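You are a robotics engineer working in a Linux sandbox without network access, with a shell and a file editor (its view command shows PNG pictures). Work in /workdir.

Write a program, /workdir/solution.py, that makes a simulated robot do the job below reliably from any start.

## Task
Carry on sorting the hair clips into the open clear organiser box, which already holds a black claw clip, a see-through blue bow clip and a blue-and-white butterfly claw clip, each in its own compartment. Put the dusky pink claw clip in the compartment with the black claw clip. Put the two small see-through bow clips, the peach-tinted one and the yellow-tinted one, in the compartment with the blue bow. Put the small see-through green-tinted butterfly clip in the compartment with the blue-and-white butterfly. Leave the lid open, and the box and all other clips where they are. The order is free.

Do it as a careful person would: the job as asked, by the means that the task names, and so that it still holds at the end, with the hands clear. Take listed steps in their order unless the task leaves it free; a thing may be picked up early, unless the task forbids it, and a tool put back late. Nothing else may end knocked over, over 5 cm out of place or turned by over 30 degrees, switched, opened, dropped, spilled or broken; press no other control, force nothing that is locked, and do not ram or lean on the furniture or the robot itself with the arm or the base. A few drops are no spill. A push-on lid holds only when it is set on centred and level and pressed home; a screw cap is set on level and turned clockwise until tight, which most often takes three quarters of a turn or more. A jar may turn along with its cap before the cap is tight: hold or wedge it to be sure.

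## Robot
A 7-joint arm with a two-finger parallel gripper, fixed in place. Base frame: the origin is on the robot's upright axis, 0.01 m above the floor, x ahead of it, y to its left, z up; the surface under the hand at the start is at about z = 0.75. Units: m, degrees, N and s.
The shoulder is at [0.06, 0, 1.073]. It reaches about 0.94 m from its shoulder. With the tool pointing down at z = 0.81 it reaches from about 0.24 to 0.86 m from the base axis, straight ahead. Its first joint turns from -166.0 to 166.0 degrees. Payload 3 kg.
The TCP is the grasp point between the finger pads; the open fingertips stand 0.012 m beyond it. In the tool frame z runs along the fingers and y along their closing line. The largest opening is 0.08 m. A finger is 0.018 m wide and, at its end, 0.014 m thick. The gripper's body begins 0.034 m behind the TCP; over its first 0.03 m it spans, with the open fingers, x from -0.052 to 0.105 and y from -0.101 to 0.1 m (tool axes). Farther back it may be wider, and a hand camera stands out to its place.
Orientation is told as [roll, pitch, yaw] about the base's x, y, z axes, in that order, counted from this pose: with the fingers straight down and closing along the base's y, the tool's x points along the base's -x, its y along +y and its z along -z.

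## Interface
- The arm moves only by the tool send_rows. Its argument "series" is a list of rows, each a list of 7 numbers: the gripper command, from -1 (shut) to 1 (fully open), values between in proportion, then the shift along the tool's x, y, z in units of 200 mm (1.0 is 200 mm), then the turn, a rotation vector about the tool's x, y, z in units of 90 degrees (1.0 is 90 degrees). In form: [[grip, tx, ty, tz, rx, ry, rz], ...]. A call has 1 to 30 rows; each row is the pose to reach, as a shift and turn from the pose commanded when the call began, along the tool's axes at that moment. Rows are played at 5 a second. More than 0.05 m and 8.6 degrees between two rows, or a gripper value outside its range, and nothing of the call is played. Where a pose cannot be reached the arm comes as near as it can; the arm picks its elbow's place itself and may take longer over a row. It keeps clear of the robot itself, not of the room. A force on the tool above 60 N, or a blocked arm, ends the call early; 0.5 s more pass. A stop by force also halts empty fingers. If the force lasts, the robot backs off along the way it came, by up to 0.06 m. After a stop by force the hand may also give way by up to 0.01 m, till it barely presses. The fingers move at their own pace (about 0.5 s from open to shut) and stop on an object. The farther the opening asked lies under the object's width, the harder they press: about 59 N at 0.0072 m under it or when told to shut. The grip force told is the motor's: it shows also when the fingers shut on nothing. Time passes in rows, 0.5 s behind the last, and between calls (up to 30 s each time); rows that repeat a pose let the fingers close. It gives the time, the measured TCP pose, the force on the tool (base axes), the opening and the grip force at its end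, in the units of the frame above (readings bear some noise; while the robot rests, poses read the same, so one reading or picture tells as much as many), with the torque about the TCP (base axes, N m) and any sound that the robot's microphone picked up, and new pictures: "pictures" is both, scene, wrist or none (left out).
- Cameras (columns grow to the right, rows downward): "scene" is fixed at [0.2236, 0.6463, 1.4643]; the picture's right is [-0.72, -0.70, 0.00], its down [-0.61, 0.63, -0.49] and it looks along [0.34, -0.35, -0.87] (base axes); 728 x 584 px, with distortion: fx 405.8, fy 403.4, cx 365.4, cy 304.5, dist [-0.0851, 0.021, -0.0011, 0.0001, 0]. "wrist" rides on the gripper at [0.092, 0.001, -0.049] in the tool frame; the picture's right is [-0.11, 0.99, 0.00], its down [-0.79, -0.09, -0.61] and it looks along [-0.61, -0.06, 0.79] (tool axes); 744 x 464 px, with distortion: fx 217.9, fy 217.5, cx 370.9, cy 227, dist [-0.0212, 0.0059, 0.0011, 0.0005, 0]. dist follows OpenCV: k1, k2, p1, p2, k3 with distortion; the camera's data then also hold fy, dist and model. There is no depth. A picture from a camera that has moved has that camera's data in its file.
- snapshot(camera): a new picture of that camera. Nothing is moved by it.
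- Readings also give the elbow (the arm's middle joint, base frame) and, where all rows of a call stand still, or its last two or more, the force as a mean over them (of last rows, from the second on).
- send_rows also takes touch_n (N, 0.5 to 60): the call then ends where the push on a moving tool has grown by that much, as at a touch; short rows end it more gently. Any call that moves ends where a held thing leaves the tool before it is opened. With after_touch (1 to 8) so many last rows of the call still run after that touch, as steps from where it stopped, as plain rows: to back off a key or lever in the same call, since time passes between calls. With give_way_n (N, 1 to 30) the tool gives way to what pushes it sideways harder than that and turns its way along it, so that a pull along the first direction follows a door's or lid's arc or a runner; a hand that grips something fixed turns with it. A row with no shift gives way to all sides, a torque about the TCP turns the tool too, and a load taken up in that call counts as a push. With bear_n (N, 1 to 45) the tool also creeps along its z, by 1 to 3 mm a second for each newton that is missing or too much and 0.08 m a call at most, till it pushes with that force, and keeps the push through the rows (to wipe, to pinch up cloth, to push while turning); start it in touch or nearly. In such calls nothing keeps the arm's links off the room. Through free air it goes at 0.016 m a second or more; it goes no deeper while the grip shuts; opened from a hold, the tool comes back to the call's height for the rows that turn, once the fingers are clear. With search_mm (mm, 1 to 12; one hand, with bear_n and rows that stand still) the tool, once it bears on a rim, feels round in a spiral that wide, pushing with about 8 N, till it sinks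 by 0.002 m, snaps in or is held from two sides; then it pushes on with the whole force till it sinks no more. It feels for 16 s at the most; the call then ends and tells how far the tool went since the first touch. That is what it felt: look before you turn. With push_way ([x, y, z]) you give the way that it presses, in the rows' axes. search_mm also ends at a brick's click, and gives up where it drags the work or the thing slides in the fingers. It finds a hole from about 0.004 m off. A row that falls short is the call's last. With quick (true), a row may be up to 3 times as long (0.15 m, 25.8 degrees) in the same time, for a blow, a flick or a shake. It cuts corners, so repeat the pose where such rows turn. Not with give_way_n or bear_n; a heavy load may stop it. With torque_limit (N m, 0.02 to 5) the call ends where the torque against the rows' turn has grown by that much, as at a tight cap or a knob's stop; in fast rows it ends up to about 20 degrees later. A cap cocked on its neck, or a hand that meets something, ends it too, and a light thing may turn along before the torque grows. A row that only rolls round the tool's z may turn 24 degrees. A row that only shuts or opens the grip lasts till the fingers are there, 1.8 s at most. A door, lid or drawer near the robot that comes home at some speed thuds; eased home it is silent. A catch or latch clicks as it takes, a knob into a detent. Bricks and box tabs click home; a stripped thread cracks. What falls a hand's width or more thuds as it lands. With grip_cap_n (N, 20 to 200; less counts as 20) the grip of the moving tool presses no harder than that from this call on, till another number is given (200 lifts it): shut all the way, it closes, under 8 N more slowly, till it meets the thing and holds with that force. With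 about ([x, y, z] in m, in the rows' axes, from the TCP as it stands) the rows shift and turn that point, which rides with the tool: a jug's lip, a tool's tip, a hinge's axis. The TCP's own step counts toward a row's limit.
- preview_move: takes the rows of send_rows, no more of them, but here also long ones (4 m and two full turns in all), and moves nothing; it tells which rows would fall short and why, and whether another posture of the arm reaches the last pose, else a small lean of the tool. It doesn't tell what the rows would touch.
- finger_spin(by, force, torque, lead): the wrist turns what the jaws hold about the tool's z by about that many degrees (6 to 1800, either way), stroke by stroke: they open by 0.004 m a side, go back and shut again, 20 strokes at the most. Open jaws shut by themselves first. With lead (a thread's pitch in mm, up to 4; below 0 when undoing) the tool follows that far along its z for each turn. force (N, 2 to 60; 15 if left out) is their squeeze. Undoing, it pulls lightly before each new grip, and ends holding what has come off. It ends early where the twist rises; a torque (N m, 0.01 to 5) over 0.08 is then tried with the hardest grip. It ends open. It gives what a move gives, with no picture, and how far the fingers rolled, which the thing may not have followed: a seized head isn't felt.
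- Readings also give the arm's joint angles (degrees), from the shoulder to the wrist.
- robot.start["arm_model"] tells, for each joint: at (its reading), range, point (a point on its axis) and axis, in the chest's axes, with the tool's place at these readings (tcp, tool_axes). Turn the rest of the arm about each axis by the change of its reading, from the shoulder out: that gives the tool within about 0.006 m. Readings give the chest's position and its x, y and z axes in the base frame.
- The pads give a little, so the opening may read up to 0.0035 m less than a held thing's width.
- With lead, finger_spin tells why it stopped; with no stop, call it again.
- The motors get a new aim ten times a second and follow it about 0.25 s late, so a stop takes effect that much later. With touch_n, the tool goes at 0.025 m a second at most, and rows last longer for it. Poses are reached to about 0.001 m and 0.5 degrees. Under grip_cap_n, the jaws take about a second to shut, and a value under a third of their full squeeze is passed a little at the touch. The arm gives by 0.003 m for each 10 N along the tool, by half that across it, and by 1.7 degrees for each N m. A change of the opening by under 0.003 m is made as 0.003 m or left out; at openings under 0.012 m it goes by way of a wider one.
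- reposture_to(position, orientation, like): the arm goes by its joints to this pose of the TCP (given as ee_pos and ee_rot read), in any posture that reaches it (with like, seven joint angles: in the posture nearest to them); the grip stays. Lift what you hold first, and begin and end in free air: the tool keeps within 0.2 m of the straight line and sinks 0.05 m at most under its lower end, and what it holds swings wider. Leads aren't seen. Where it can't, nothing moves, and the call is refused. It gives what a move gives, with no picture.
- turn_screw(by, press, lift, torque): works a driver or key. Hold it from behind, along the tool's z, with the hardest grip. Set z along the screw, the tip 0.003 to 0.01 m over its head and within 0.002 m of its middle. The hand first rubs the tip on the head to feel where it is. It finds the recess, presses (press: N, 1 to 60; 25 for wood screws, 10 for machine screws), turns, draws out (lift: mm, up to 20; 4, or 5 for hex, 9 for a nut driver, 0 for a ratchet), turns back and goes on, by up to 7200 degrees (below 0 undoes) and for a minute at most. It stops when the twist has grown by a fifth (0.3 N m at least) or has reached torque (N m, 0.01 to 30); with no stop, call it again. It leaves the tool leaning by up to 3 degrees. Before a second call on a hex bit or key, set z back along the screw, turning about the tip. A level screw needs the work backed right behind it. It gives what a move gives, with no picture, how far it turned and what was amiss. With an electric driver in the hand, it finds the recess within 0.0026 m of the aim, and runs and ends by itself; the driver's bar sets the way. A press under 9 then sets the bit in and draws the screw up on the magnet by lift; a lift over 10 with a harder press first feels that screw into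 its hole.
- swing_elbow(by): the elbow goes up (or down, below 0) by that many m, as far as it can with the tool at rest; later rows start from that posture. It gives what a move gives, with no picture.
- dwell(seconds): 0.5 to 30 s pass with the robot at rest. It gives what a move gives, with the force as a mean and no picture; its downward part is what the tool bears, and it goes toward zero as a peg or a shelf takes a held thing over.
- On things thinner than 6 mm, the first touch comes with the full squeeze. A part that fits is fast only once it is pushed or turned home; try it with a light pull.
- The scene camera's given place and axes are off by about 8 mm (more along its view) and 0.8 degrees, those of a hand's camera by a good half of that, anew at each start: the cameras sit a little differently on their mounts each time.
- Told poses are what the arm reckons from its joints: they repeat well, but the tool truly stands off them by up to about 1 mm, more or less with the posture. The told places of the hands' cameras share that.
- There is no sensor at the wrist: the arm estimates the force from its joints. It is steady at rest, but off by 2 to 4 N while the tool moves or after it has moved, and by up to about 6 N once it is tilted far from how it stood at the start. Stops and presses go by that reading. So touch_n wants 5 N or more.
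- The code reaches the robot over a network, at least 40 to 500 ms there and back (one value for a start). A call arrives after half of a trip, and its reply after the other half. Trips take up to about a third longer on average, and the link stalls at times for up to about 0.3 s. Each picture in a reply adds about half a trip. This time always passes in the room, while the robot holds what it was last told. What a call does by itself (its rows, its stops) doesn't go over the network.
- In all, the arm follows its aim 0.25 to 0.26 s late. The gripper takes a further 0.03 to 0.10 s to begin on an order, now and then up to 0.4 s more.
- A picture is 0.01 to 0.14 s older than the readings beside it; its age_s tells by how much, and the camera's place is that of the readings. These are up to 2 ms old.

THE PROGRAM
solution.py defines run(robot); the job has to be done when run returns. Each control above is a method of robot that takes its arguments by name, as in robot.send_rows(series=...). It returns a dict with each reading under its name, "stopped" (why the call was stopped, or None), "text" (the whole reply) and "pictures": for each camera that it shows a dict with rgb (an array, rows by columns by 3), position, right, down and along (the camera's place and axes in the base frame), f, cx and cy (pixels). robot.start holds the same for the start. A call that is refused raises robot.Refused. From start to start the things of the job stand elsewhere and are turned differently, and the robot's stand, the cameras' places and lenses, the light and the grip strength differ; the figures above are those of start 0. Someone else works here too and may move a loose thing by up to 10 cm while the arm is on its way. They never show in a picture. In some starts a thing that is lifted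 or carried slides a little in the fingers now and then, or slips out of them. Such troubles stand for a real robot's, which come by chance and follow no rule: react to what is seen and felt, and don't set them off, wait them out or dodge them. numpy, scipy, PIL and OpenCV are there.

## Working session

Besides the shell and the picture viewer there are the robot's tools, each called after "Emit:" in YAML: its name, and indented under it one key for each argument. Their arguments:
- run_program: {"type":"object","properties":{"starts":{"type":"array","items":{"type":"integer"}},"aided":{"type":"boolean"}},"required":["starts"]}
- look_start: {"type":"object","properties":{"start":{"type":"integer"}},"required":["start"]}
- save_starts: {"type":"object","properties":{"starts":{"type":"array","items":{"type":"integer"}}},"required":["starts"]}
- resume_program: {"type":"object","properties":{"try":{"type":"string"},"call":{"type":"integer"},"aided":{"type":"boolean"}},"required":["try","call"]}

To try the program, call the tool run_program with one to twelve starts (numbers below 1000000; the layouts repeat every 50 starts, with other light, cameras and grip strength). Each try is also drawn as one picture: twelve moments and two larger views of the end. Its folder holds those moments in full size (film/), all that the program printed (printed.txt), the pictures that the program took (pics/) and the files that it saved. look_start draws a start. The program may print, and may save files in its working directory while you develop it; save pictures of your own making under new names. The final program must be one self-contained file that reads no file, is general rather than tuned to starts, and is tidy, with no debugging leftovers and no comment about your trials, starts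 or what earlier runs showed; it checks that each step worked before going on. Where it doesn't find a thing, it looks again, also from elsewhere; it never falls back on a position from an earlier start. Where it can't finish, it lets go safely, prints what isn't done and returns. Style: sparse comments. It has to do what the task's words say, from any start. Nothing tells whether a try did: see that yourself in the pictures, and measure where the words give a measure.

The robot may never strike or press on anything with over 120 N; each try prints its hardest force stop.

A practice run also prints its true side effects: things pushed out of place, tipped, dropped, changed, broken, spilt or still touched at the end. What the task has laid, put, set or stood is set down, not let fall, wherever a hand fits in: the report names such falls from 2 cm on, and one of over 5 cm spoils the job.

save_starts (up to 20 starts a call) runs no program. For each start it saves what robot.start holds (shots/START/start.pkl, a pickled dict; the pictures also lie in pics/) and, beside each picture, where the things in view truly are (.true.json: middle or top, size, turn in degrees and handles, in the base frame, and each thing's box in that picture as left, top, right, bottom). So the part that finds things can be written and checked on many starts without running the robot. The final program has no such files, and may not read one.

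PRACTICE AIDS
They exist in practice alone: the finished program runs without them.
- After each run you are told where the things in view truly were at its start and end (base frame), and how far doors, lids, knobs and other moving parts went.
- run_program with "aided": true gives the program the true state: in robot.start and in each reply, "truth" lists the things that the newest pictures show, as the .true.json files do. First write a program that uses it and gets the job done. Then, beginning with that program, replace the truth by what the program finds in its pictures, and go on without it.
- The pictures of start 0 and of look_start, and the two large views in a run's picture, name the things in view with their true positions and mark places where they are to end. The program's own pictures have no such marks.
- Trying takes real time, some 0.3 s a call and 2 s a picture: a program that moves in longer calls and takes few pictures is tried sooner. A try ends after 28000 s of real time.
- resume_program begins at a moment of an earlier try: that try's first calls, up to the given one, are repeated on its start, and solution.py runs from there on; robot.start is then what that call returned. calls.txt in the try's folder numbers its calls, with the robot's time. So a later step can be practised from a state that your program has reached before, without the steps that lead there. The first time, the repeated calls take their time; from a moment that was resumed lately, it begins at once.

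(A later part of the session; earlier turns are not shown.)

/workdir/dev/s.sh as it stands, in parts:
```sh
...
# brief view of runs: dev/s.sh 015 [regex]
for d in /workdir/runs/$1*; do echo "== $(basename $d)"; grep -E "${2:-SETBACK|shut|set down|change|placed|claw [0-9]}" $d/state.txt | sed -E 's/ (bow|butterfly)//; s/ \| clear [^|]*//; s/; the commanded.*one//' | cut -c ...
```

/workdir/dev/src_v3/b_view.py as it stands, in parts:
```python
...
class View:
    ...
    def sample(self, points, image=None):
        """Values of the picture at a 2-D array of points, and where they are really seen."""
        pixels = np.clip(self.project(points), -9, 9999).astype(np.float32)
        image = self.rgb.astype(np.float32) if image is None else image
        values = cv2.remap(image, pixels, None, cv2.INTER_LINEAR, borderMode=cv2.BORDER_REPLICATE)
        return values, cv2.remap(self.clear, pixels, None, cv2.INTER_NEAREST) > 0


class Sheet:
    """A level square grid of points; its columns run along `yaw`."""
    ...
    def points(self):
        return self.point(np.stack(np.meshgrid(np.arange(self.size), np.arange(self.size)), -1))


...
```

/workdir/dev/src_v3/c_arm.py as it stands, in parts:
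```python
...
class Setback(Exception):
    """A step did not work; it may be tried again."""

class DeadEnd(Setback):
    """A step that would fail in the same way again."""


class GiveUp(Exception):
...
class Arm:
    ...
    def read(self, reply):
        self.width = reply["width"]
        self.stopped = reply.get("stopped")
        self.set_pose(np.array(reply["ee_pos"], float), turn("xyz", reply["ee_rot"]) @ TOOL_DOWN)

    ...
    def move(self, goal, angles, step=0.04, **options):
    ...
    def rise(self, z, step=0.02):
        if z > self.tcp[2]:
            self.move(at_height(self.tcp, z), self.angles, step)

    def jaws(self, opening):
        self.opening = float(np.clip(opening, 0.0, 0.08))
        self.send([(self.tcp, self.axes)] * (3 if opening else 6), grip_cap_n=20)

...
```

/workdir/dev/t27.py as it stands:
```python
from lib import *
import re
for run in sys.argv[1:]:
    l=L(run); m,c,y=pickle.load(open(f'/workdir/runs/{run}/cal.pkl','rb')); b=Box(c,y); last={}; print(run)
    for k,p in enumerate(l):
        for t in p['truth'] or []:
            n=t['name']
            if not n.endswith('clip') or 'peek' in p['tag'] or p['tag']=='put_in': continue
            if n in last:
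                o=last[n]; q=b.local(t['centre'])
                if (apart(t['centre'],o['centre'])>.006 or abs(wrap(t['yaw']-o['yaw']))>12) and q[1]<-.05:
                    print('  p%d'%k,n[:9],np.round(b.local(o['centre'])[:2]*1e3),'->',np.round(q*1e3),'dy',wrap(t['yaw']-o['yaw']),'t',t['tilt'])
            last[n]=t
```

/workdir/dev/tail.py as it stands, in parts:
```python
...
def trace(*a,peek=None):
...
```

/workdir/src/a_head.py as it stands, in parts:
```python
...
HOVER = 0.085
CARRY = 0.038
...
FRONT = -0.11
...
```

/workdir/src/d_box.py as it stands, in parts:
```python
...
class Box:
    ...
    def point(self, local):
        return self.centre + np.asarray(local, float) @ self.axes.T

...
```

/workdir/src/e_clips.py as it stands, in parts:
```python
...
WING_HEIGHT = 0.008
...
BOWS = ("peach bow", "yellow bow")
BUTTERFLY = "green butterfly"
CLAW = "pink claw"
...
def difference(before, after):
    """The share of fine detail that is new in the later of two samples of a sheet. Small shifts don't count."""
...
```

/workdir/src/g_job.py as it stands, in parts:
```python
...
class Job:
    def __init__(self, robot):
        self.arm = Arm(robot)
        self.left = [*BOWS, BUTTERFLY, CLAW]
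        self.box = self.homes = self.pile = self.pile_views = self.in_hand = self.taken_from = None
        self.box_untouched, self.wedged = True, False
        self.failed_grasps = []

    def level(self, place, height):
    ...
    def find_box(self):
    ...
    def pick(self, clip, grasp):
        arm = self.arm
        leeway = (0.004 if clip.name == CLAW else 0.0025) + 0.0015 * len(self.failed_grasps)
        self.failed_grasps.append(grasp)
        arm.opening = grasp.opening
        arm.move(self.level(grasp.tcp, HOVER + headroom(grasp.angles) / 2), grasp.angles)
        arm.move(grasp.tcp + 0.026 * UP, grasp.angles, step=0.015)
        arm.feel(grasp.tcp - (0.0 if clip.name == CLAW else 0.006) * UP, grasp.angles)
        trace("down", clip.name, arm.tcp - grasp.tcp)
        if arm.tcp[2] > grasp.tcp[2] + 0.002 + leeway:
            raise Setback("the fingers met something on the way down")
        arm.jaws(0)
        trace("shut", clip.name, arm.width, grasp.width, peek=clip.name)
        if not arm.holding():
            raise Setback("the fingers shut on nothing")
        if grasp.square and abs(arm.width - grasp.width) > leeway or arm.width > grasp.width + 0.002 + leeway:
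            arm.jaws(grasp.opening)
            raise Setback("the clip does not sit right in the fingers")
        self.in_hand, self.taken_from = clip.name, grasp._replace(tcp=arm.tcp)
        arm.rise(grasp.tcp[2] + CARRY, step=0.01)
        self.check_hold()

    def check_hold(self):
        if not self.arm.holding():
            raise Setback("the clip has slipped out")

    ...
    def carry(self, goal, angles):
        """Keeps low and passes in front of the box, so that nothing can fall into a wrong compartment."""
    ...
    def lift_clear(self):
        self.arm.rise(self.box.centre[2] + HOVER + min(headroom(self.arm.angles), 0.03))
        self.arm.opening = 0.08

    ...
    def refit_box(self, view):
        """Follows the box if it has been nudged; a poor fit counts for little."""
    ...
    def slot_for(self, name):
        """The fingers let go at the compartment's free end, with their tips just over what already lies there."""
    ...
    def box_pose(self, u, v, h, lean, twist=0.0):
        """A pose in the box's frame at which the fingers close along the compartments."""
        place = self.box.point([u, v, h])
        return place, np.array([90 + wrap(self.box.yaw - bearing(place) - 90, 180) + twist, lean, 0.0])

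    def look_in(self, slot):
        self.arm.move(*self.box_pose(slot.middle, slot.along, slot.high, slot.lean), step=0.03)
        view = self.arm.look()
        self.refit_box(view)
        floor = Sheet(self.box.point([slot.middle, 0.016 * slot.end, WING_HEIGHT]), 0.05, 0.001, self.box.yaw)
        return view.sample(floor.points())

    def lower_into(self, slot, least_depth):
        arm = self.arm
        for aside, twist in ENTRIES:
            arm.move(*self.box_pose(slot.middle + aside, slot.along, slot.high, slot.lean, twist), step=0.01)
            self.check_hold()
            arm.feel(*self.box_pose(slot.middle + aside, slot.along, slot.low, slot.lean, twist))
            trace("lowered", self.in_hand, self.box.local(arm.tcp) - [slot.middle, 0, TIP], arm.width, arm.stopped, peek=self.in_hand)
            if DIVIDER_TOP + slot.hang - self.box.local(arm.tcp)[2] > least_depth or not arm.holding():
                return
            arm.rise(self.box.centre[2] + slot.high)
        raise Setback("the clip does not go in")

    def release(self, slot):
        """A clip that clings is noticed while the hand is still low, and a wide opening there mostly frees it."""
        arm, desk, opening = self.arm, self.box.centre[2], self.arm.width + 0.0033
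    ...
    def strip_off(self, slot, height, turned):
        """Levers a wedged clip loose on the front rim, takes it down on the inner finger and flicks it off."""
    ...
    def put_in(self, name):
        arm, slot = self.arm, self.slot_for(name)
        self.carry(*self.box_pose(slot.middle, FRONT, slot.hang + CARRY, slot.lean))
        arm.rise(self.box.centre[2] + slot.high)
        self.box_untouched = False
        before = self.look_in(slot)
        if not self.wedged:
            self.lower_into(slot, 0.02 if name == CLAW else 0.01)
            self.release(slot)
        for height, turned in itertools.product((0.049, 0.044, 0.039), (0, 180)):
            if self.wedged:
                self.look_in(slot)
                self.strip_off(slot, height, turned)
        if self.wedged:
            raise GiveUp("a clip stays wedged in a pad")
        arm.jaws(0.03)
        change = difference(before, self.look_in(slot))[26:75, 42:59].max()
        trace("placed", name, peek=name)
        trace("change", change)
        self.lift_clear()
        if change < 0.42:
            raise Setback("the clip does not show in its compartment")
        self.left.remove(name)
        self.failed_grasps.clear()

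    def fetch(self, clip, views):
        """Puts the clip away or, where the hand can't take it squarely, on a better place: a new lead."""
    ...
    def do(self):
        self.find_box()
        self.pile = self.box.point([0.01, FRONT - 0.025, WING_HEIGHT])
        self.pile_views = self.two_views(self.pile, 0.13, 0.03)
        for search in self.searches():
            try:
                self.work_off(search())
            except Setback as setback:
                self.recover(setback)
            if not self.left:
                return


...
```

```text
truly, at the end (base frame, m): pink claw hair clip middle [0.699, -0.421, 0.767], turned -44.0 degrees; organiser box first compartment top [0.705, -0.424, 0.761], turned -129.0 degrees; peach bow hair clip middle [0.652, -0.478, 0.768], turned -38.0 degrees; organiser box third compartment top [0.658, -0.482, 0.761], turned -129.0 degrees; green butterfly hair clip middle [0.591, -0.523, 0.766], turned 117.0 degrees; yellow bow hair clip middle [0.655, -0.478, 0.776], turned 50.0 degrees; pink claw hair clip jaw middle [0.701, -0.419, 0.781], turned to -0.0 degrees (shut 0.0, open 52.0); black claw hair clip jaw middle [0.726, -0.441, 0.775], turned to -0.0 degrees (shut 0.0, open 52.0); black claw hair clip middle [0.725, -0.439, 0.766], turned -129.0 degrees; blue bow hair clip middle [0.673, -0.493, 0.774], turned -131.0 degrees; yellow bow hair clip jaw middle [0.652, -0.476, 0.772], turned to -0.0 degrees (shut 0.0, open 24.0); clear organiser box middle [0.644, -0.494, 0.785], turned -129.0 degrees; yellow box handle middle [0.708, -0.547, 0.789], turned to 0.3 degrees (shut 0.0, open 90.0); organiser box lid middle [0.727, -0.562, 0.789], turned to 194.0 degrees (shut 0.0, open 194.0); frosted flat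 hair clip jaw middle [0.586, -0.396, 0.763], turned to -0.0 degrees (shut 0.0, open 26.0); blue butterfly claw hair clip jaw middle [0.622, -0.55, 0.784], turned to -0.0 degrees (shut 0.0, open 52.0)
truly, parts that move: black flat hair clip jaw turns from 0 (shut) to 26 (open) degrees: -0 at the start, -0 to -0 on the way, -0 at the end; pink flat hair clip jaw turns from 0 (shut) to 26 (open) degrees: -0 at the start, -0 to -0 on the way, -0 at the end; pink claw hair clip jaw turns from 0 (shut) to 52 (open) degrees: -0 at the start, -0 to -0 on the way, -0 at the end; frosted flat hair clip jaw turns from 0 (shut) to 26 (open) degrees: -0 at the start, -0 to -0 on the way, -0 at the end; blue star hair clip jaw turns from 0 (shut) to 24 (open) degrees: -0 at the start, -0 to -0 on the way, -0 at the end; blue butterfly claw hair clip jaw turns from 0 (shut) to 52 (open) degrees: -0 at the start, -0 to -0 on the way, -0 at the end; yellow box handle turns from 0 (shut) to 90 (open) degrees: 0.2 at the start, 0.2 to 0.3 on the way, 0.3 at the end; organiser box lid turns from 0 (shut) to 194 (open) degrees: 194 at the start, 194 to 194 on the way, 194 at the end

start 222: the program ran to its end; ended at 1004 s after 556 calls; force stops 0; side effects: green butterfly hair clip was let fall 3 cm into its place; picture: runs/035_start222/film.png
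truly, at the start (base frame, m): pink claw hair clip middle [0.76, -0.196, 0.761], turned -71.0 degrees; organiser box first compartment top [0.781, -0.337, 0.758], turned -139.0 degrees; peach bow hair clip middle [0.698, -0.148, 0.762], turned -143.0 degrees; organiser box third compartment top [0.724, -0.386, 0.758], turned -139.0 degrees; green butterfly hair clip middle [0.949, -0.1, 0.762], turned -49.0 degrees; organiser box fifth compartment top [0.667, -0.435, 0.758], turned -139.0 degrees; yellow bow hair clip middle [0.603, -0.149, 0.762], turned 32.0 degrees; white plush rabbit middle [0.43, -0.432, 0.772]; silver bow hair clip middle [0.456, -0.314, 0.762], turned -45.0 degrees; cream spotted bow hair clip middle [0.502, -0.278, 0.764], turned -43.0 degrees; pink plush hair clip jaw middle [0.508, -0.482, 0.789], turned to -0.0 degrees (shut 0.0, open 24.0); pink plush hair clip middle [0.511, -0.485, 0.785], turned -40.0 degrees; long pale pink hair clip middle [0.545, -0.301, 0.761], turned -41.0 degrees; pink bear hair clip middle [0.543, -0.272, 0.763], turned -131.0 degrees; pink flat hair clip jaw middle [0.556, -0.375, 0.767], turned to -0.0 degrees (shut 0.0, open 26.0); pink flat hair clip middle [0.551, -0.37, 0.762], turned 132.0 degrees
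truly, at the end (base frame, m): pink claw hair clip middle [0.773, -0.33, 0.764], turned -53.0 degrees; organiser box first compartment top [0.781, -0.337, 0.758], turned -139.0 degrees; peach bow hair clip middle [0.71, -0.389, 0.772], turned 131.0 degrees; organiser box third compartment top [0.724, -0.386, 0.758], turned -139.0 degrees; green butterfly hair clip middle [0.657, -0.412, 0.764], turned -43.0 degrees; organiser box fifth compartment top [0.667, -0.434, 0.758], turned -139.0 degrees; yellow bow hair clip middle [0.719, -0.377, 0.765], turned -71.0 degrees; clear organiser box middle [0.707, -0.395, 0.783], turned -139.0 degrees; blue bow hair clip middle [0.737, -0.399, 0.771], turned -147.0 degrees; blue butterfly claw hair clip jaw middle [0.676, -0.446, 0.782], turned to -0.0 degrees (shut 0.0, open 52.0); yellow box handle middle [0.761, -0.458, 0.786], turned to 0.4 degrees (shut 0.0, open 90.0); pink claw hair clip jaw middle [0.775, -0.328, 0.778], turned to -0.0 degrees (shut 0.0, open 52.0); black claw hair clip jaw middle [0.799, -0.357, 0.773], turned to -0.0 degrees (shut 0.0, open 52.0); organiser box lid middle [0.777, -0.477, 0.787], turned to 194.0 degrees (shut 0.0, open 194.0); blue butterfly claw hair clip middle [0.676, -0.446, 0.768], turned -159.0 degrees; black claw hair clip middle [0.797, -0.356, 0.764], turned -142.0 degrees
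truly, parts that move: pink plush hair clip jaw turns from 0 (shut) to 24 (open) degrees: -0 at the start, -0 to -0 on the way, -0 at the end; pink flat hair clip jaw turns from 0 (shut) to 26 (open) degrees: -0 at the start, -0 to -0 on the way, -0 at the end; pink claw hair clip jaw turns from 0 (shut) to 52 (open) degrees: -0 at the start, -0 to -0 on the way, -0 at the end; yellow bow hair clip jaw turns from 0 (shut) to 24 (open) degrees: -0 at the start, -0 to -0 on the way, -0 at the end; clear shell hair clip jaw turns from 0 (shut) to 24 (open) degrees: -0 at the start, -0 to -0 on the way, -0 at the end; frosted flat hair clip jaw turns from 0 (shut) to 26 (open) degrees: -0 at the start, -0 to -0 on the way, -0 at the end; black claw hair clip jaw turns from 0 (shut) to 52 (open) degrees: -0 at the start, -0 to -0 on the way, -0 at the end; black flat hair clip jaw turns from 0 (shut) to 26 (open) degrees: -0 at the start, -0 to -0 on the way, -0 at the end
Trying again: the clip has slipped out
Trying again: the fingers met something on the way down
Trying again: the clip has slipped out

start 223: the program ran to its end; ended at 266 s after 141 calls; force stops 0; side effects: green butterfly hair clip was let fall 3 cm into its place; picture: runs/035_start223/film.png
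truly, at the start (base frame, m): pink claw hair clip middle [0.711, 0.224, 0.772], turned -15.0 degrees; organiser box first compartment top [0.804, 0.131, 0.769], turned -94.0 degrees; peach bow hair clip middle [0.617, 0.392, 0.772], turned 54.0 degrees; organiser box third compartment top [0.8, 0.056, 0.769], turned -94.0 degrees; green butterfly hair clip middle [0.716, 0.397, 0.772], turned -37.0 degrees; organiser box fifth compartment top [0.795, -0.019, 0.769], turned -94.0 degrees; yellow bow hair clip middle [0.57, 0.322, 0.772], turned 72.0 degrees; silver bow hair clip middle [0.563, -0.034, 0.773], turned -32.0 degrees; cream spotted bow hair clip middle [0.583, -0.013, 0.775], turned -9.0 degrees; pink bear hair clip middle [0.612, 0.014, 0.774], turned -90.0 degrees; long pale pink hair clip middle [0.632, -0.007, 0.772], turned 0.0 degrees; blue star hair clip middle [0.649, 0.019, 0.773], turned -100.0 degrees; lilac flower hair clip middle [0.661, -0.008, 0.779], turned 11.0 degrees; black flat hair clip jaw middle [0.661, 0.044, 0.776], turned to -0.0 degrees (shut 0.0, open 26.0); black flat hair clip middle [0.665, 0.036, 0.773], turned -42.0 degrees; frosted flat hair clip jaw middle [0.697, 0.011, 0.771], turned to -0.0 degrees (shut 0.0, open 26.0)
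truly, at the end (base frame, m): pink claw hair clip middle [0.794, 0.13, 0.775], turned -11.0 degrees; organiser box first compartment top [0.804, 0.131, 0.769], turned -94.0 degrees; peach bow hair clip middle [0.791, 0.064, 0.775], turned -8.0 degrees; organiser box third compartment top [0.799, 0.056, 0.769], turned -94.0 degrees; green butterfly hair clip middle [0.765, -0.02, 0.774], turned -179.0 degrees; organiser box fifth compartment top [0.794, -0.019, 0.769], turned -94.0 degrees; yellow bow hair clip middle [0.783, 0.05, 0.777], turned -7.0 degrees; pink claw hair clip jaw middle [0.794, 0.133, 0.789], turned to -0.0 degrees (shut 0.0, open 52.0); black claw hair clip jaw middle [0.831, 0.129, 0.783], turned to -0.0 degrees (shut 0.0, open 52.0); black claw hair clip middle [0.829, 0.129, 0.774], turned -95.0 degrees; blue bow hair clip middle [0.819, 0.056, 0.782], turned -99.0 degrees; clear organiser box middle [0.794, 0.038, 0.793], turned -94.0 degrees; yellow bow hair clip jaw middle [0.784, 0.055, 0.773], turned to -0.0 degrees (shut 0.0, open 24.0); yellow box handle middle [0.877, 0.032, 0.797], turned to 0.3 degrees (shut 0.0, open 90.0); organiser box lid middle [0.902, 0.031, 0.797], turned to 194.0 degrees (shut 0.0, open 194.0); blue butterfly claw hair clip jaw middle [0.809, -0.02, 0.792], turned to -0.0 degrees (shut 0.0, open 52.0)
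truly, parts that move: black flat hair clip jaw turns from 0 (shut) to 26 (open) degrees: -0 at the start, -0 to -0 on the way, -0 at the end; frosted flat hair clip jaw turns from 0 (shut) to 26 (open) degrees: -0 at the start, -0 to -0 on the way, -0 at the end; pink claw hair clip jaw turns from 0 (shut) to 52 (open) degrees: -0 at the start, -0 to -0 on the way, -0 at the end; black claw hair clip jaw turns from 0 (shut) to 52 (open) degrees: -0 at the start, -0 to -0 on the way, -0 at the end; blue star hair clip jaw turns from 0 (shut) to 24 (open) degrees: -0 at the start, -0 to -0 on the way, -0 at the end; blue butterfly claw hair clip jaw turns from 0 (shut) to 52 (open) degrees: -0 at the start, -0 to -0 on the way, -0 at the end; yellow box handle turns from 0 (shut) to 90 (open) degrees: 0.3 at the start, 0.3 to 0.3 on the way, 0.3 at the end; organiser box lid turns from 0 (shut) to 194 (open) degrees: 194 at the start, 194 to 194 on the way, 194 at the end
```

```bash
cd /workdir; for s in 213 214 218 222; do echo == $s; grep -E "SETBACK|shut|set down|change|placed|lowered" runs/035_start$s/state.txt | sed -E 's/ (bow|butterfly)//g; s/; the commanded pos//; s/the force on the tool changed by as much as was asked//' | cut -c1-210; done
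```

```text
== 213
  60 p14 shut peach 0.0287 0.0279 | inhand [ 1. -1.  7.] y-1 t0
  72 p16 lowered peach [-0.0007 -0.0021 0.0195] 0.0287 None | inhand [ 1. -0.  6.] y-1 t0 | clear 0 -3 26 y-0 t0 | blue  -19 19 10 y-3 t0 | peach -19 -2 25 y89 t0
  86 p18 placed peach | clear 1 -3 26 y-0 t0 | blue  -19 19 10 y-3 t0 | peach -17 -11 8 y86 t0
  86 p19 change 0.8203
 112 p23 shut green 0.0308 0.0299 | inhand [-2.  1.  8.] y-2 t0
 119 p24 set down [-0.1082 0.0045 0.0021] 0.0308 None
 152 p28 shut yellow 0.0238 0.02365 | inhand [-2.  1. 12.] y-0 t0
 160 p29 set down [-0.1692 -0.0695 0.0105] 0.0238 None
 188 p31 shut yellow 0.0315 0.0309 | inhand [0. 0. 5.] y4 t44
 201 p33 lowered yellow [-0.0004 -0.0050 0.0299] 0.0315 None | inhand [1. 1. 6.] y4 t44 | clear 1 -3 26 y-0 t0 | blue  -19 19 10 y-3 t0 | yello -19 -6 36 y-85 t44
 215 p35 placed yellow | clear 1 -3 26 y-0 t0 | blue  -19 19 14 y-7 t27 | yello -15 -2 6 y-29 t171
 215 p36 change 0.9447
 247 p42 shut green 0.0308 0.0299 | inhand [-1. -1.  7.] y-0 t41
 260 p44 lowered green [0.0004 -0.0120 0.0385] 0.0308 None | inhand [-0.  0.  6.] y-1 t38 | clear 0 -3 26 y0 t0 | blue  -19 19 14 y-7 t27 | green 57 -12 44 y-91 t38
 273 p46 placed green | clear 0 -3 26 y0 t0 | blue  -19 19 14 y-7 t27 | green 55 -18 8 y-70 t0
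 273 p47 change 0.8527
 294 p51 shut pink claw 0.036 0.03524 | inhand [ 2. -1. 28.] y0 t104
 300 p52 SETBACK the clip has slipped out [-0.0938 -0.0068 0.0963]
== 214
  66 p16 shut peach 0.0288 0.0279 | inhand [-0. -0.  7.] y0 t0
  80 p18 lowered peach [-0.0004 -0.0013 0.0192] 0.0273 None | inhand [ 0. -1.  6.] y5 t19 | clear 0 -3 27 y-1 t0 | blue  -19 18 11 y-3 t0 | peach -19 -1 25 y-85 t19
  92 p20 placed peach | clear 0 -3 27 y-1 t0 | blue  -19 19 11 y-3 t0 | peach -20 -10 9 y-74 t0
  92 p21 change 0.8705
 119 p25 shut yellow 0.0237 0.02365 | inhand [-4.  0.  9.] y0 t0
 127 p26 set down [-0.1274 -0.0042 0.0028] 0.0237 None
 153 p28 shut yellow 0.0313 0.0309 | inhand [ 1. -0.  7.] y1 t0
 166 p30 lowered yellow [-0.0001 -0.0059 0.0284] 0.0309 None | inhand [ 1. -0.  7.] y6 t3 | clear 1 -3 27 y-1 t0 | blue  -19 18 11 y-3 t0 | yello -18 -6 33 y95 t3
 184 p31 placed wide 0.03 | clear 1 -3 27 y-1 t0 | blue  -19 18 11 y-3 t1 | yello -19 0 43 y95 t11
 205 p33 lowered [-0.0183 -0.0605 0.0341] None | inhand [  1. -14.  16.] y-10 t88 | clear -0 -10 27 y1 t0 | blue  -21 11 16 y-6 t27 | yello -18 -47 18 y170 t88
 216 p34 placed 0 | clear -0 -10 27 y1 t0 | blue  -21 11 16 y-6 t27 | yello -18 -47 18 y170 t88
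 218 p36 placed yellow | clear 1 -3 27 y-0 t0 | blue  -20 19 16 y-7 t27 | yello -18 -39 18 y169 t88
 218 p37 change 0.6138
 245 p41 shut green 0.0309 0.0299 | inhand [-0.  0.  7.] y-1 t0
 257 p43 lowered green [-0.0004 -0.0118 0.0379] 0.0309 None | inhand [-0.  0.  6.] y-1 t1 | clear 0 -3 27 y-0 t0 | blue  -20 19 16 y-7 t27 | green 56 -12 44 y89 t1
 271 p45 placed green | clear -0 -3 27 y-0 t0 | blue  -21 19 16 y-7 t27 | green 53 -28 8 y-105 t177
 271 p46 change 0.7852
 293 p50 shut pink claw 0.0359 0.03729 | inhand [ 1. -0. 27.] y0 t104
 306 p52 lowered pink claw [-0.0001 -0.0074 0.0343] 0.0359 None | inhand [ 1. -1. 27.] y0 t104 | clear -0 -3 27 y-1 t0 | blue  -20 19 16 y-8 t27 | pink  -92 -7 19 y90 t104
 320 p54 placed pink claw | clear 0 -3 27 y0 t0 | blue  -20 19 16 y-8 t27 | pink  -91 -10 9 y87 t104
 320 p55 change 0.7673
== 218
 102 p19 shut peach 0.0288 0.0279 | inhand [0. 0. 6.] y-2 t0
 118 p21 lowered peach [-0.0001 -0.0005 0.0202] 0.0288 None | inhand [-1.  0.  6.] y-2 t4 | clear 0 -3 27 y0 t0 | blue  -19 18 10 y-3 t0 | peach -19 -0 26 y-92 t4
 132 p23 placed peach | clear 0 -3 27 y1 t0 | blue  -20 18 15 y-8 t27 | peach -22 -10 9 y-90 t0
 132 p24 change 0.8167
 163 p28 shut green 0 0.0299 | inhand [-56.  50.  -9.] y3 t0
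 163 p29 SETBACK the fingers shut on nothing [-0.3959 0.0494 0.0145]
 187 p31 shut yellow 0.031 0.0309 | inhand [1. 0. 6.] y1 t0
 202 p33 lowered yellow [-0.0000 -0.0049 0.0295] 0.031 None | inhand [0. 0. 7.] y1 t4 | clear 0 -3 27 y0 t0 | blue  -20 18 15 y-9 t27 | yello -18 -5 35 y91 t4
 216 p35 placed yellow | clear 0 -3 27 y0 t0 | blue  -20 21 15 y-4 t28 | yello -7 -2 15 y79 t82
 216 p36 change 0.9906
 267 p44 shut green 0.0307 0.0299 | inhand [-0. -0.  6.] y-0 t0
 285 p46 lowered green [0.0004 -0.0108 0.0381] 0.0307 None | inhand [-1.  0.  6.] y1 t11 | clear -0 -3 27 y1 t0 | blue  -20 20 15 y-4 t28 | green 56 -10 44 y-89 t11
 299 p48 placed green | clear 0 -4 27 y0 t0 | blue  -21 21 15 y-9 t28 | green 59 -23 9 y-78 t0
 299 p49 change 0.7755
 325 p53 shut pink claw 0.0358 0.0364 | inhand [ 2. -0. 27.] y0 t104
 344 p55 lowered pink claw [-0.0003 -0.0070 0.0337] 0.0358 None | inhand [ 1.  0. 27.] y1 t104 | clear -1 -2 27 y0 t0 | blue  -21 23 15 y-9 t28 | pink  -93 -7 19 y90 t104
 358 p57 placed pink claw | clear -0 -2 27 y0 t0 | blue  -20 23 15 y-9 t28 | pink  -92 -8 9 y90 t104
 358 p58 change 0.8587
== 222
  80 p17 shut peach 0.0287 0.0279 | inhand [ 0. -1.  5.] y-2 t0
  84 p18 SETBACK the clip has slipped out [-0.0186 -0.1092 0.0500]
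 135 p30 shut yellow 0.0314 0.0309 | inhand [ 0. -0.  5.] y-1 t0
 148 p32 lowered yellow [-0.0001 -0.0002 0.0197] 0.0314 None | inhand [-0. -1.  5.] y-1 t0 | clear 1 -2 28 y1 t0 | blue  -19 19 11 y-2 t0 | yello -19 0 26 y89 t0
 161 p34 placed yellow | clear 1 -2 28 y1 t0 | blue  -19 19 16 y-7 t27 | yello -19 -9 10 y69 t0
 161 p35 change 0.865
 244 p53 shut green 0.0307 0.03008 | inhand [-4.  0.  6.] y-41 t0
 252 p54 set down [-0.1147 0.0495 0.0105] 0.0307 None
 386 p84 shut green 0.031 0.0299 | inhand [ 1. -1.  5.] y-0 t0
 399 p86 lowered green [-0.0006 -0.0125 0.0370] 0.029 None | inhand [ 0. -0.  5.] y4 t16 | clear 1 -2 28 y1 t0 | blue  -20 19 16 y-7 t27 | green 56 -12 44 y94 t16
 412 p88 placed green | clear -1 -3 28 y1 t0 | blue  -20 18 16 y-6 t27 | green 50 -23 9 y98 t41
 412 p89 change 0.8143
 438 p95 shut pink claw 0.036 0.03586 | inhand [ 1. -1. 25.] y3 t104
 451 p97 lowered pink claw [0.0006 -0.0073 0.0337] 0.036 None | inhand [ 0. -1. 25.] y4 t104 | clear -0 -2 28 y-0 t0 | blue  -20 20 16 y-7 t27 | pink  -93 -6 20 y94 t104
 464 p99 placed pink claw | clear 1 -2 28 y1 t0 | blue  -20 20 16 y-7 t27 | pink  -92 -9 9 y87 t104
 464 p100 change 0.799
 806 p191 SETBACK the fingers met something on the way down [-0.0099 -0.1141 0.0168]
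 846 p197 shut peach 0.0261 0.02958 | inhand [-2.  1.  1.] y43 t29
 854 p198 set down [-0.0097 0.0817 0.0051] 0.0261 None
 880 p200 shut peach 0.029 0.0279 | inhand [-2. -0.  4.] y-1 t43
 883 p201 SETBACK the clip has slipped out [-0.0257 -0.1237 0.0495]
 938 p215 shut peach 0.0135 0.02055 | inhand [-3.  1. -0.] y-1 t61
 946 p216 set down [0.0269 0.1342 0.0021] 0.0135 None
 976 p220 shut peach 0.0281 0.0279 | inhand [ 3. -1.  4.] y-16 t44
 988 p222 lowered peach [-0.0006 -0.0071 0.0281] 0.0277 None | inhand [ 2. -2.  5.] y-18 t45 | clear 1 -2 28 y1 t0 | blue  -20 20 16 y-7 t27 | peach -17 -5 35 y-108 t45
1000 p224 placed peach | clear 0 -3 28 y1 t0 | blue  -20 20 16 y-7 t27 | peach -6 -5 17 y-89 t95
1000 p225 change 0.7495
```

```bash
cd /workdir && awk '$1>=84 && $1<=135 || $1>=250 && $1<=390' runs/035_start222/state.txt | sed -E 's/ (bow|butterfly)//g' | cut -c1-150 | head -60; python3 dev/t27.py 035_start222 2>&1 | tail -20 | cut -c1-200
```

```text
  84 p18 SETBACK the clip has slipped out [-0.0186 -0.1092 0.0500]
  92 p20 match [0.6538 -0.3007 0.8394] ((0.43 pea ti) (0.4282 pea fl) (0.399 pea up))
 100 p22 new things [0.6955 0.2737 0.2698]
 104 p24 lead 0.7719 True [0.7626 -0.1964 0.7625]
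 104 p24 lead 0.6104 True [0.5511 -0.3659 0.7625]
 104 p24 lead 0.524 False [0.6066 -0.1514 0.7625]
 104 p24 lead 0.4275 False [0.6471 -0.3044 0.7625]
 104 p24 lead 0.3874 False [0.8160 -0.2605 0.7625]
 104 p24 lead 0.3685 False [0.8130 -0.1465 0.7625]
 109 p26 match [0.6472 -0.3033 0.7625] ((0.4197 pea fl) (0.4135 pea ti) (0.4034 pea up))
 117 p28 match [0.6082 -0.1393 0.7625] ((0.7236 yel up) (0.492 pea up) (0.3825 yel fl))
 117 p28 grasp ((24 (138 -0 0) 0.0449 True 0.05668))
 125 p30 grasp ((1 (138 -0 0) 0.0449 True 0))
 133 p30 down yellow [-0.0000 -0.0006 0.0002]
 135 p30 shut yellow 0.0314 0.0309 | inhand [ 0. -0.  5.] y-1 t0
 252 p54 set down [-0.1147 0.0495 0.0105] 0.0307 None
 266 p56 match [0.6554 -0.3121 0.7625] ((0.4462 pea ti) (0.4363 pea up) (0.4231 pea fl))
 274 p58 lead 0.7151 True [0.7640 -0.1918 0.7625]
 274 p58 lead 0.7012 False [0.8360 -0.0748 0.7625]
 274 p58 lead 0.6227 True [0.5515 -0.3656 0.7625]
 274 p58 lead 0.4437 False [0.6490 -0.3056 0.7625]
 274 p58 lead 0.3733 False [0.8120 -0.1468 0.7625]
 279 p60 match [0.6490 -0.3056 0.7625] ((0.4176 pea ti) (0.4127 pea fl) (0.387 pea up))
 287 p62 match [0.5480 -0.2682 0.7625] ((0.3932 pea fl) (0.3684 pea ti) (0.3161 pea up))
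 295 p64 lead 0.6353 True [0.5486 -0.3675 0.7625]
 295 p64 lead 0.4948 False [0.4526 -0.3105 0.7625]
 295 p64 lead 0.3829 False [0.6446 -0.3072 0.7625]
 300 p66 match [0.4526 -0.3105 0.7625] ((0.2788 pea ti) (0.2544 yel up) (0.2485 pea up))
 308 p68 match [0.6446 -0.3072 0.7625] ((0.419 pea up) (0.4181 pea fl) (0.3954 pea ti))
 319 p70 match [0.9883 0.0940 0.7625] ((0.2295 gre ti) (0.2231 pea ti) (0.2214 yel ti))
 327 p72 lead 0.6301 False [0.9901 0.0939 0.7625]
 332 p74 match [0.9901 0.0939 0.7625] ((0.2414 gre ti) (0.2256 pea fl) (0.2176 yel ti))
 342 p76 match [0.3322 0.0030 0.7625] ((0.2358 gre ti) (0.2179 gre up) (0.2021 gre fl))
 356 p80 match [0.3697 0.0435 0.7625] ((0.2157 gre fl) (0.2076 pea fl) (0.1987 pea ti))
 372 p84 match [0.8327 -0.0501 0.7625] ((0.7489 gre up) (0.3885 gre ti) (0.3754 gre fl))
 372 p84 grasp ((10 (56 -0 0) 0.0439 True 0.02356))
 384 p84 down green [-0.0002 0.0004 0.0001]
 386 p84 shut green 0.031 0.0299 | inhand [ 1. -1.  5.] y-0 t0
035_start222
  p18 peach bow [-152. -197.] -> [ -12. -114.   11.] dy -91.0 t 21
  p54 green but [-375.  -73.] -> [-311. -172.    7.] dy 10.0 t 0
  p198 peach bow [ -12. -114.] -> [ -50. -172.    8.] dy -1.0 t 44
  p198 black fla [  21. -153.] -> [  13. -151.    7.] dy -20.0 t 27
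  p201 peach bow [ -50. -172.] -> [ 40. -97.   8.] dy 24.0 t 44
  p216 peach bow [ 40. -97.] -> [ -63. -187.    8.] dy -6.0 t 44
```

```bash
cd /workdir && rm -rf dev/src_v4 && cp -r src dev/src_v4 && python3 - <<'E'
p='src/g_job.py'; s=open(p).read()
def rep(a,b):
    global s
    assert s.count(a)==1,a
    s=s.replace(a,b)
rep('''        self.failed_grasps = []
''','''        self.failed_grasps, self.floors = [], {}
''')
rep('''        self.refit_box(view)
        floor = Sheet(self.box.point([slot.middle, 0.016 * slot.end, WING_HEIGHT]), 0.05, 0.001, self.box.yaw)
        return view.sample(floor.points())
''','''        self.refit_box(view)
        return view

    def has_arrived(self, name):
        """Whether the free end of the clip's compartment has changed since the empty hand last looked in."""
        slot = self.slot_for(name)
        self.arm.opening = 0.03
        view = self.look_in(slot._replace(along=0.006 * slot.end))
        floor = Sheet(self.box.point([slot.middle, 0.016 * slot.end, WING_HEIGHT]), 0.05, 0.001, self.box.yaw)
        now = view.sample(floor.points())
        before, self.floors[slot.middle] = self.floors.get(slot.middle, now), now
        trace("change", name, difference(before, now)[26:75, 42:59].max())
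        return difference(before, now)[26:75, 42:59].max() > 0.42

    def tick_off(self, name):
        self.left.remove(name)
        self.failed_grasps.clear()
''')
rep('''        before = self.look_in(slot)
''','''        self.look_in(slot)
''')
rep('''        arm.jaws(0.03)
        change = difference(before, self.look_in(slot))[26:75, 42:59].max()
        trace("placed", name, peek=name)
        trace("change", change)
        self.lift_clear()
        if change < 0.42:
            raise Setback("the clip does not show in its compartment")
        self.left.remove(name)
        self.failed_grasps.clear()
''','''        arm.jaws(0.03)
        trace("placed", name, peek=name)
        if not self.has_arrived(name):
            raise Setback("the clip does not show in its compartment")
        self.tick_off(name)
        self.lift_clear()
''')
open(p,'w').write(s)
E
grep -n "def put_in" -A32 src/g_job.py
```

```text
293:    def put_in(self, name):
294-        arm, slot = self.arm, self.slot_for(name)
295-        self.carry(*self.box_pose(slot.middle, FRONT, slot.hang + CARRY, slot.lean))
296-        arm.rise(self.box.centre[2] + slot.high)
297-        self.box_untouched = False
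298-        self.look_in(slot)
299-        if not self.wedged:
300-            self.lower_into(slot, 0.02 if name == CLAW else 0.01)
301-            self.release(slot)
302-        for height, turned in itertools.product((0.049, 0.044, 0.039), (0, 180)):
303-            if self.wedged:
304-                self.look_in(slot)
305-                self.strip_off(slot, height, turned)
306-        if self.wedged:
307-            raise GiveUp("a clip stays wedged in a pad")
308-        arm.jaws(0.03)
309-        trace("placed", name, peek=name)
310-        if not self.has_arrived(name):
311-            raise Setback("the clip does not show in its compartment")
312-        self.tick_off(name)
313-        self.lift_clear()
314-
315-    def fetch(self, clip, views):
316-        """Puts the clip away or, where the hand can't take it squarely, on a better place: a new lead."""
317-        grasp, closeness = choose_grasp(clip, self.box, views, self.failed_grasps)
318-        if closeness > 0.05 and len(views) == 2:
319-            grasp, _ = choose_grasp(clip, self.box, views + self.views_from_above(clip.middle), self.failed_grasps)
320-        if grasp.square:
321-            self.pick(clip, grasp)
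322-            self.put_in(clip.name)
323-            return []
324-        place = open_place(clip.middle, self.box, self.two_views(clip.middle, 0.2, 0.05))
325-        self.pick(clip, grasp)
```

```bash
cd /workdir && cp dev/src_v4/g_job.py src/g_job.py && python3 - <<'E'
def edit(p,*pairs):
    s=open(p).read()
    for a,b in pairs:
        assert s.count(a)==1,a
        s=s.replace(a,b)
    open(p,'w').write(s)
edit('src/c_arm.py',('''class DeadEnd(Setback):''','''class Slip(Setback):
    def __str__(self):
        return "the clip has slipped out"


class DeadEnd(Setback):'''),('raise Setback("the clip has slipped out")','raise Slip'))
s=open('src/g_job.py').read()
old=s[s.index('    def put_in(self, name):'):s.index('    def fetch(')]
edit('src/g_job.py',
('raise Setback("the clip has slipped out")','raise Slip'),
('''        self.box = self.homes = self.pile = self.pile_views = self.in_hand = self.taken_from = None
''','''        self.box = self.homes = self.floors = self.pile = self.pile_views = self.in_hand = self.taken_from = None
'''),
('''        self.in_hand, self.taken_from = clip.name, grasp._replace(tcp=arm.tcp)
''','''        self.in_hand, self.taken_from, self.wedged = clip.name, grasp._replace(tcp=arm.tcp), False
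'''),
('''        self.refit_box(view)
        floor = Sheet(''','''        self.refit_box(view)
        return view

    def floor_of(self, name):
        """The free end of the clip's compartment, as the empty hand sees it."""
        self.wedged = False
        slot = self.slot_for(name)
        self.arm.rise(self.box.centre[2] + slot.high - 0.002)
        self.arm.jaws(0.03)
        view = self.look_in(slot._replace(along=0.006 * slot.end))
        floor = Sheet('''),
(old,'''    def leave_in(self, slot):
        if not self.wedged:
            self.look_in(slot)
            self.lower_into(slot, 0.02 if self.in_hand == CLAW else 0.01)
            self.release(slot)
        for height, turned in itertools.product((0.049, 0.044, 0.039), (0, 180)):
            if self.wedged:
                self.look_in(slot)
                self.strip_off(slot, height, turned)
        if self.wedged:
            raise GiveUp("a clip stays wedged in a pad")

    def put_in(self, name):
        arm, slot, home = self.arm, self.slot_for(name), self.homes[name]
        self.carry(*self.box_pose(slot.middle, FRONT, slot.hang + CARRY, slot.lean))
        arm.rise(self.box.centre[2] + slot.high)
        self.box_untouched = False
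        with contextlib.suppress(Slip):
            self.leave_in(slot)
        before, self.floors[home] = self.floors[home], self.floor_of(name)
        change = difference(before, self.floors[home])[26:75, 42:59].max()
        trace("placed", name, peek=name)
        trace("change", change)
        self.lift_clear()
        if change < 0.42:
            arm.move(*self.box_pose(slot.middle, FRONT, max(slot.high, HOVER), slot.lean))
            raise Setback("the clip does not show in its compartment")
        self.left.remove(name)
        self.failed_grasps.clear()

'''),
('''        self.find_box()
''','''        self.find_box()
        self.floors = {self.homes[name]: self.floor_of(name) for name in (CLAW, BOWS[0], BUTTERFLY)}
        self.lift_clear()
'''))
E
cat > dev/ex16.py <<'E'

_pi=Job.put_in
def _pi2(s,name):
    _pi(s,name)
    for n in (CLAW,BOWS[0],BUTTERFLY):
        if s.homes[n]!=s.homes[name]: trace('nochange',n,difference(s.floors[s.homes[n]],s.floor_of(n))[26:75,42:59].max())
    s.lift_clear()
Job.put_in=_pi2
E
./build.sh dev dev/ex16.py
```

```text
1287 solution.py
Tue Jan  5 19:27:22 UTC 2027
```

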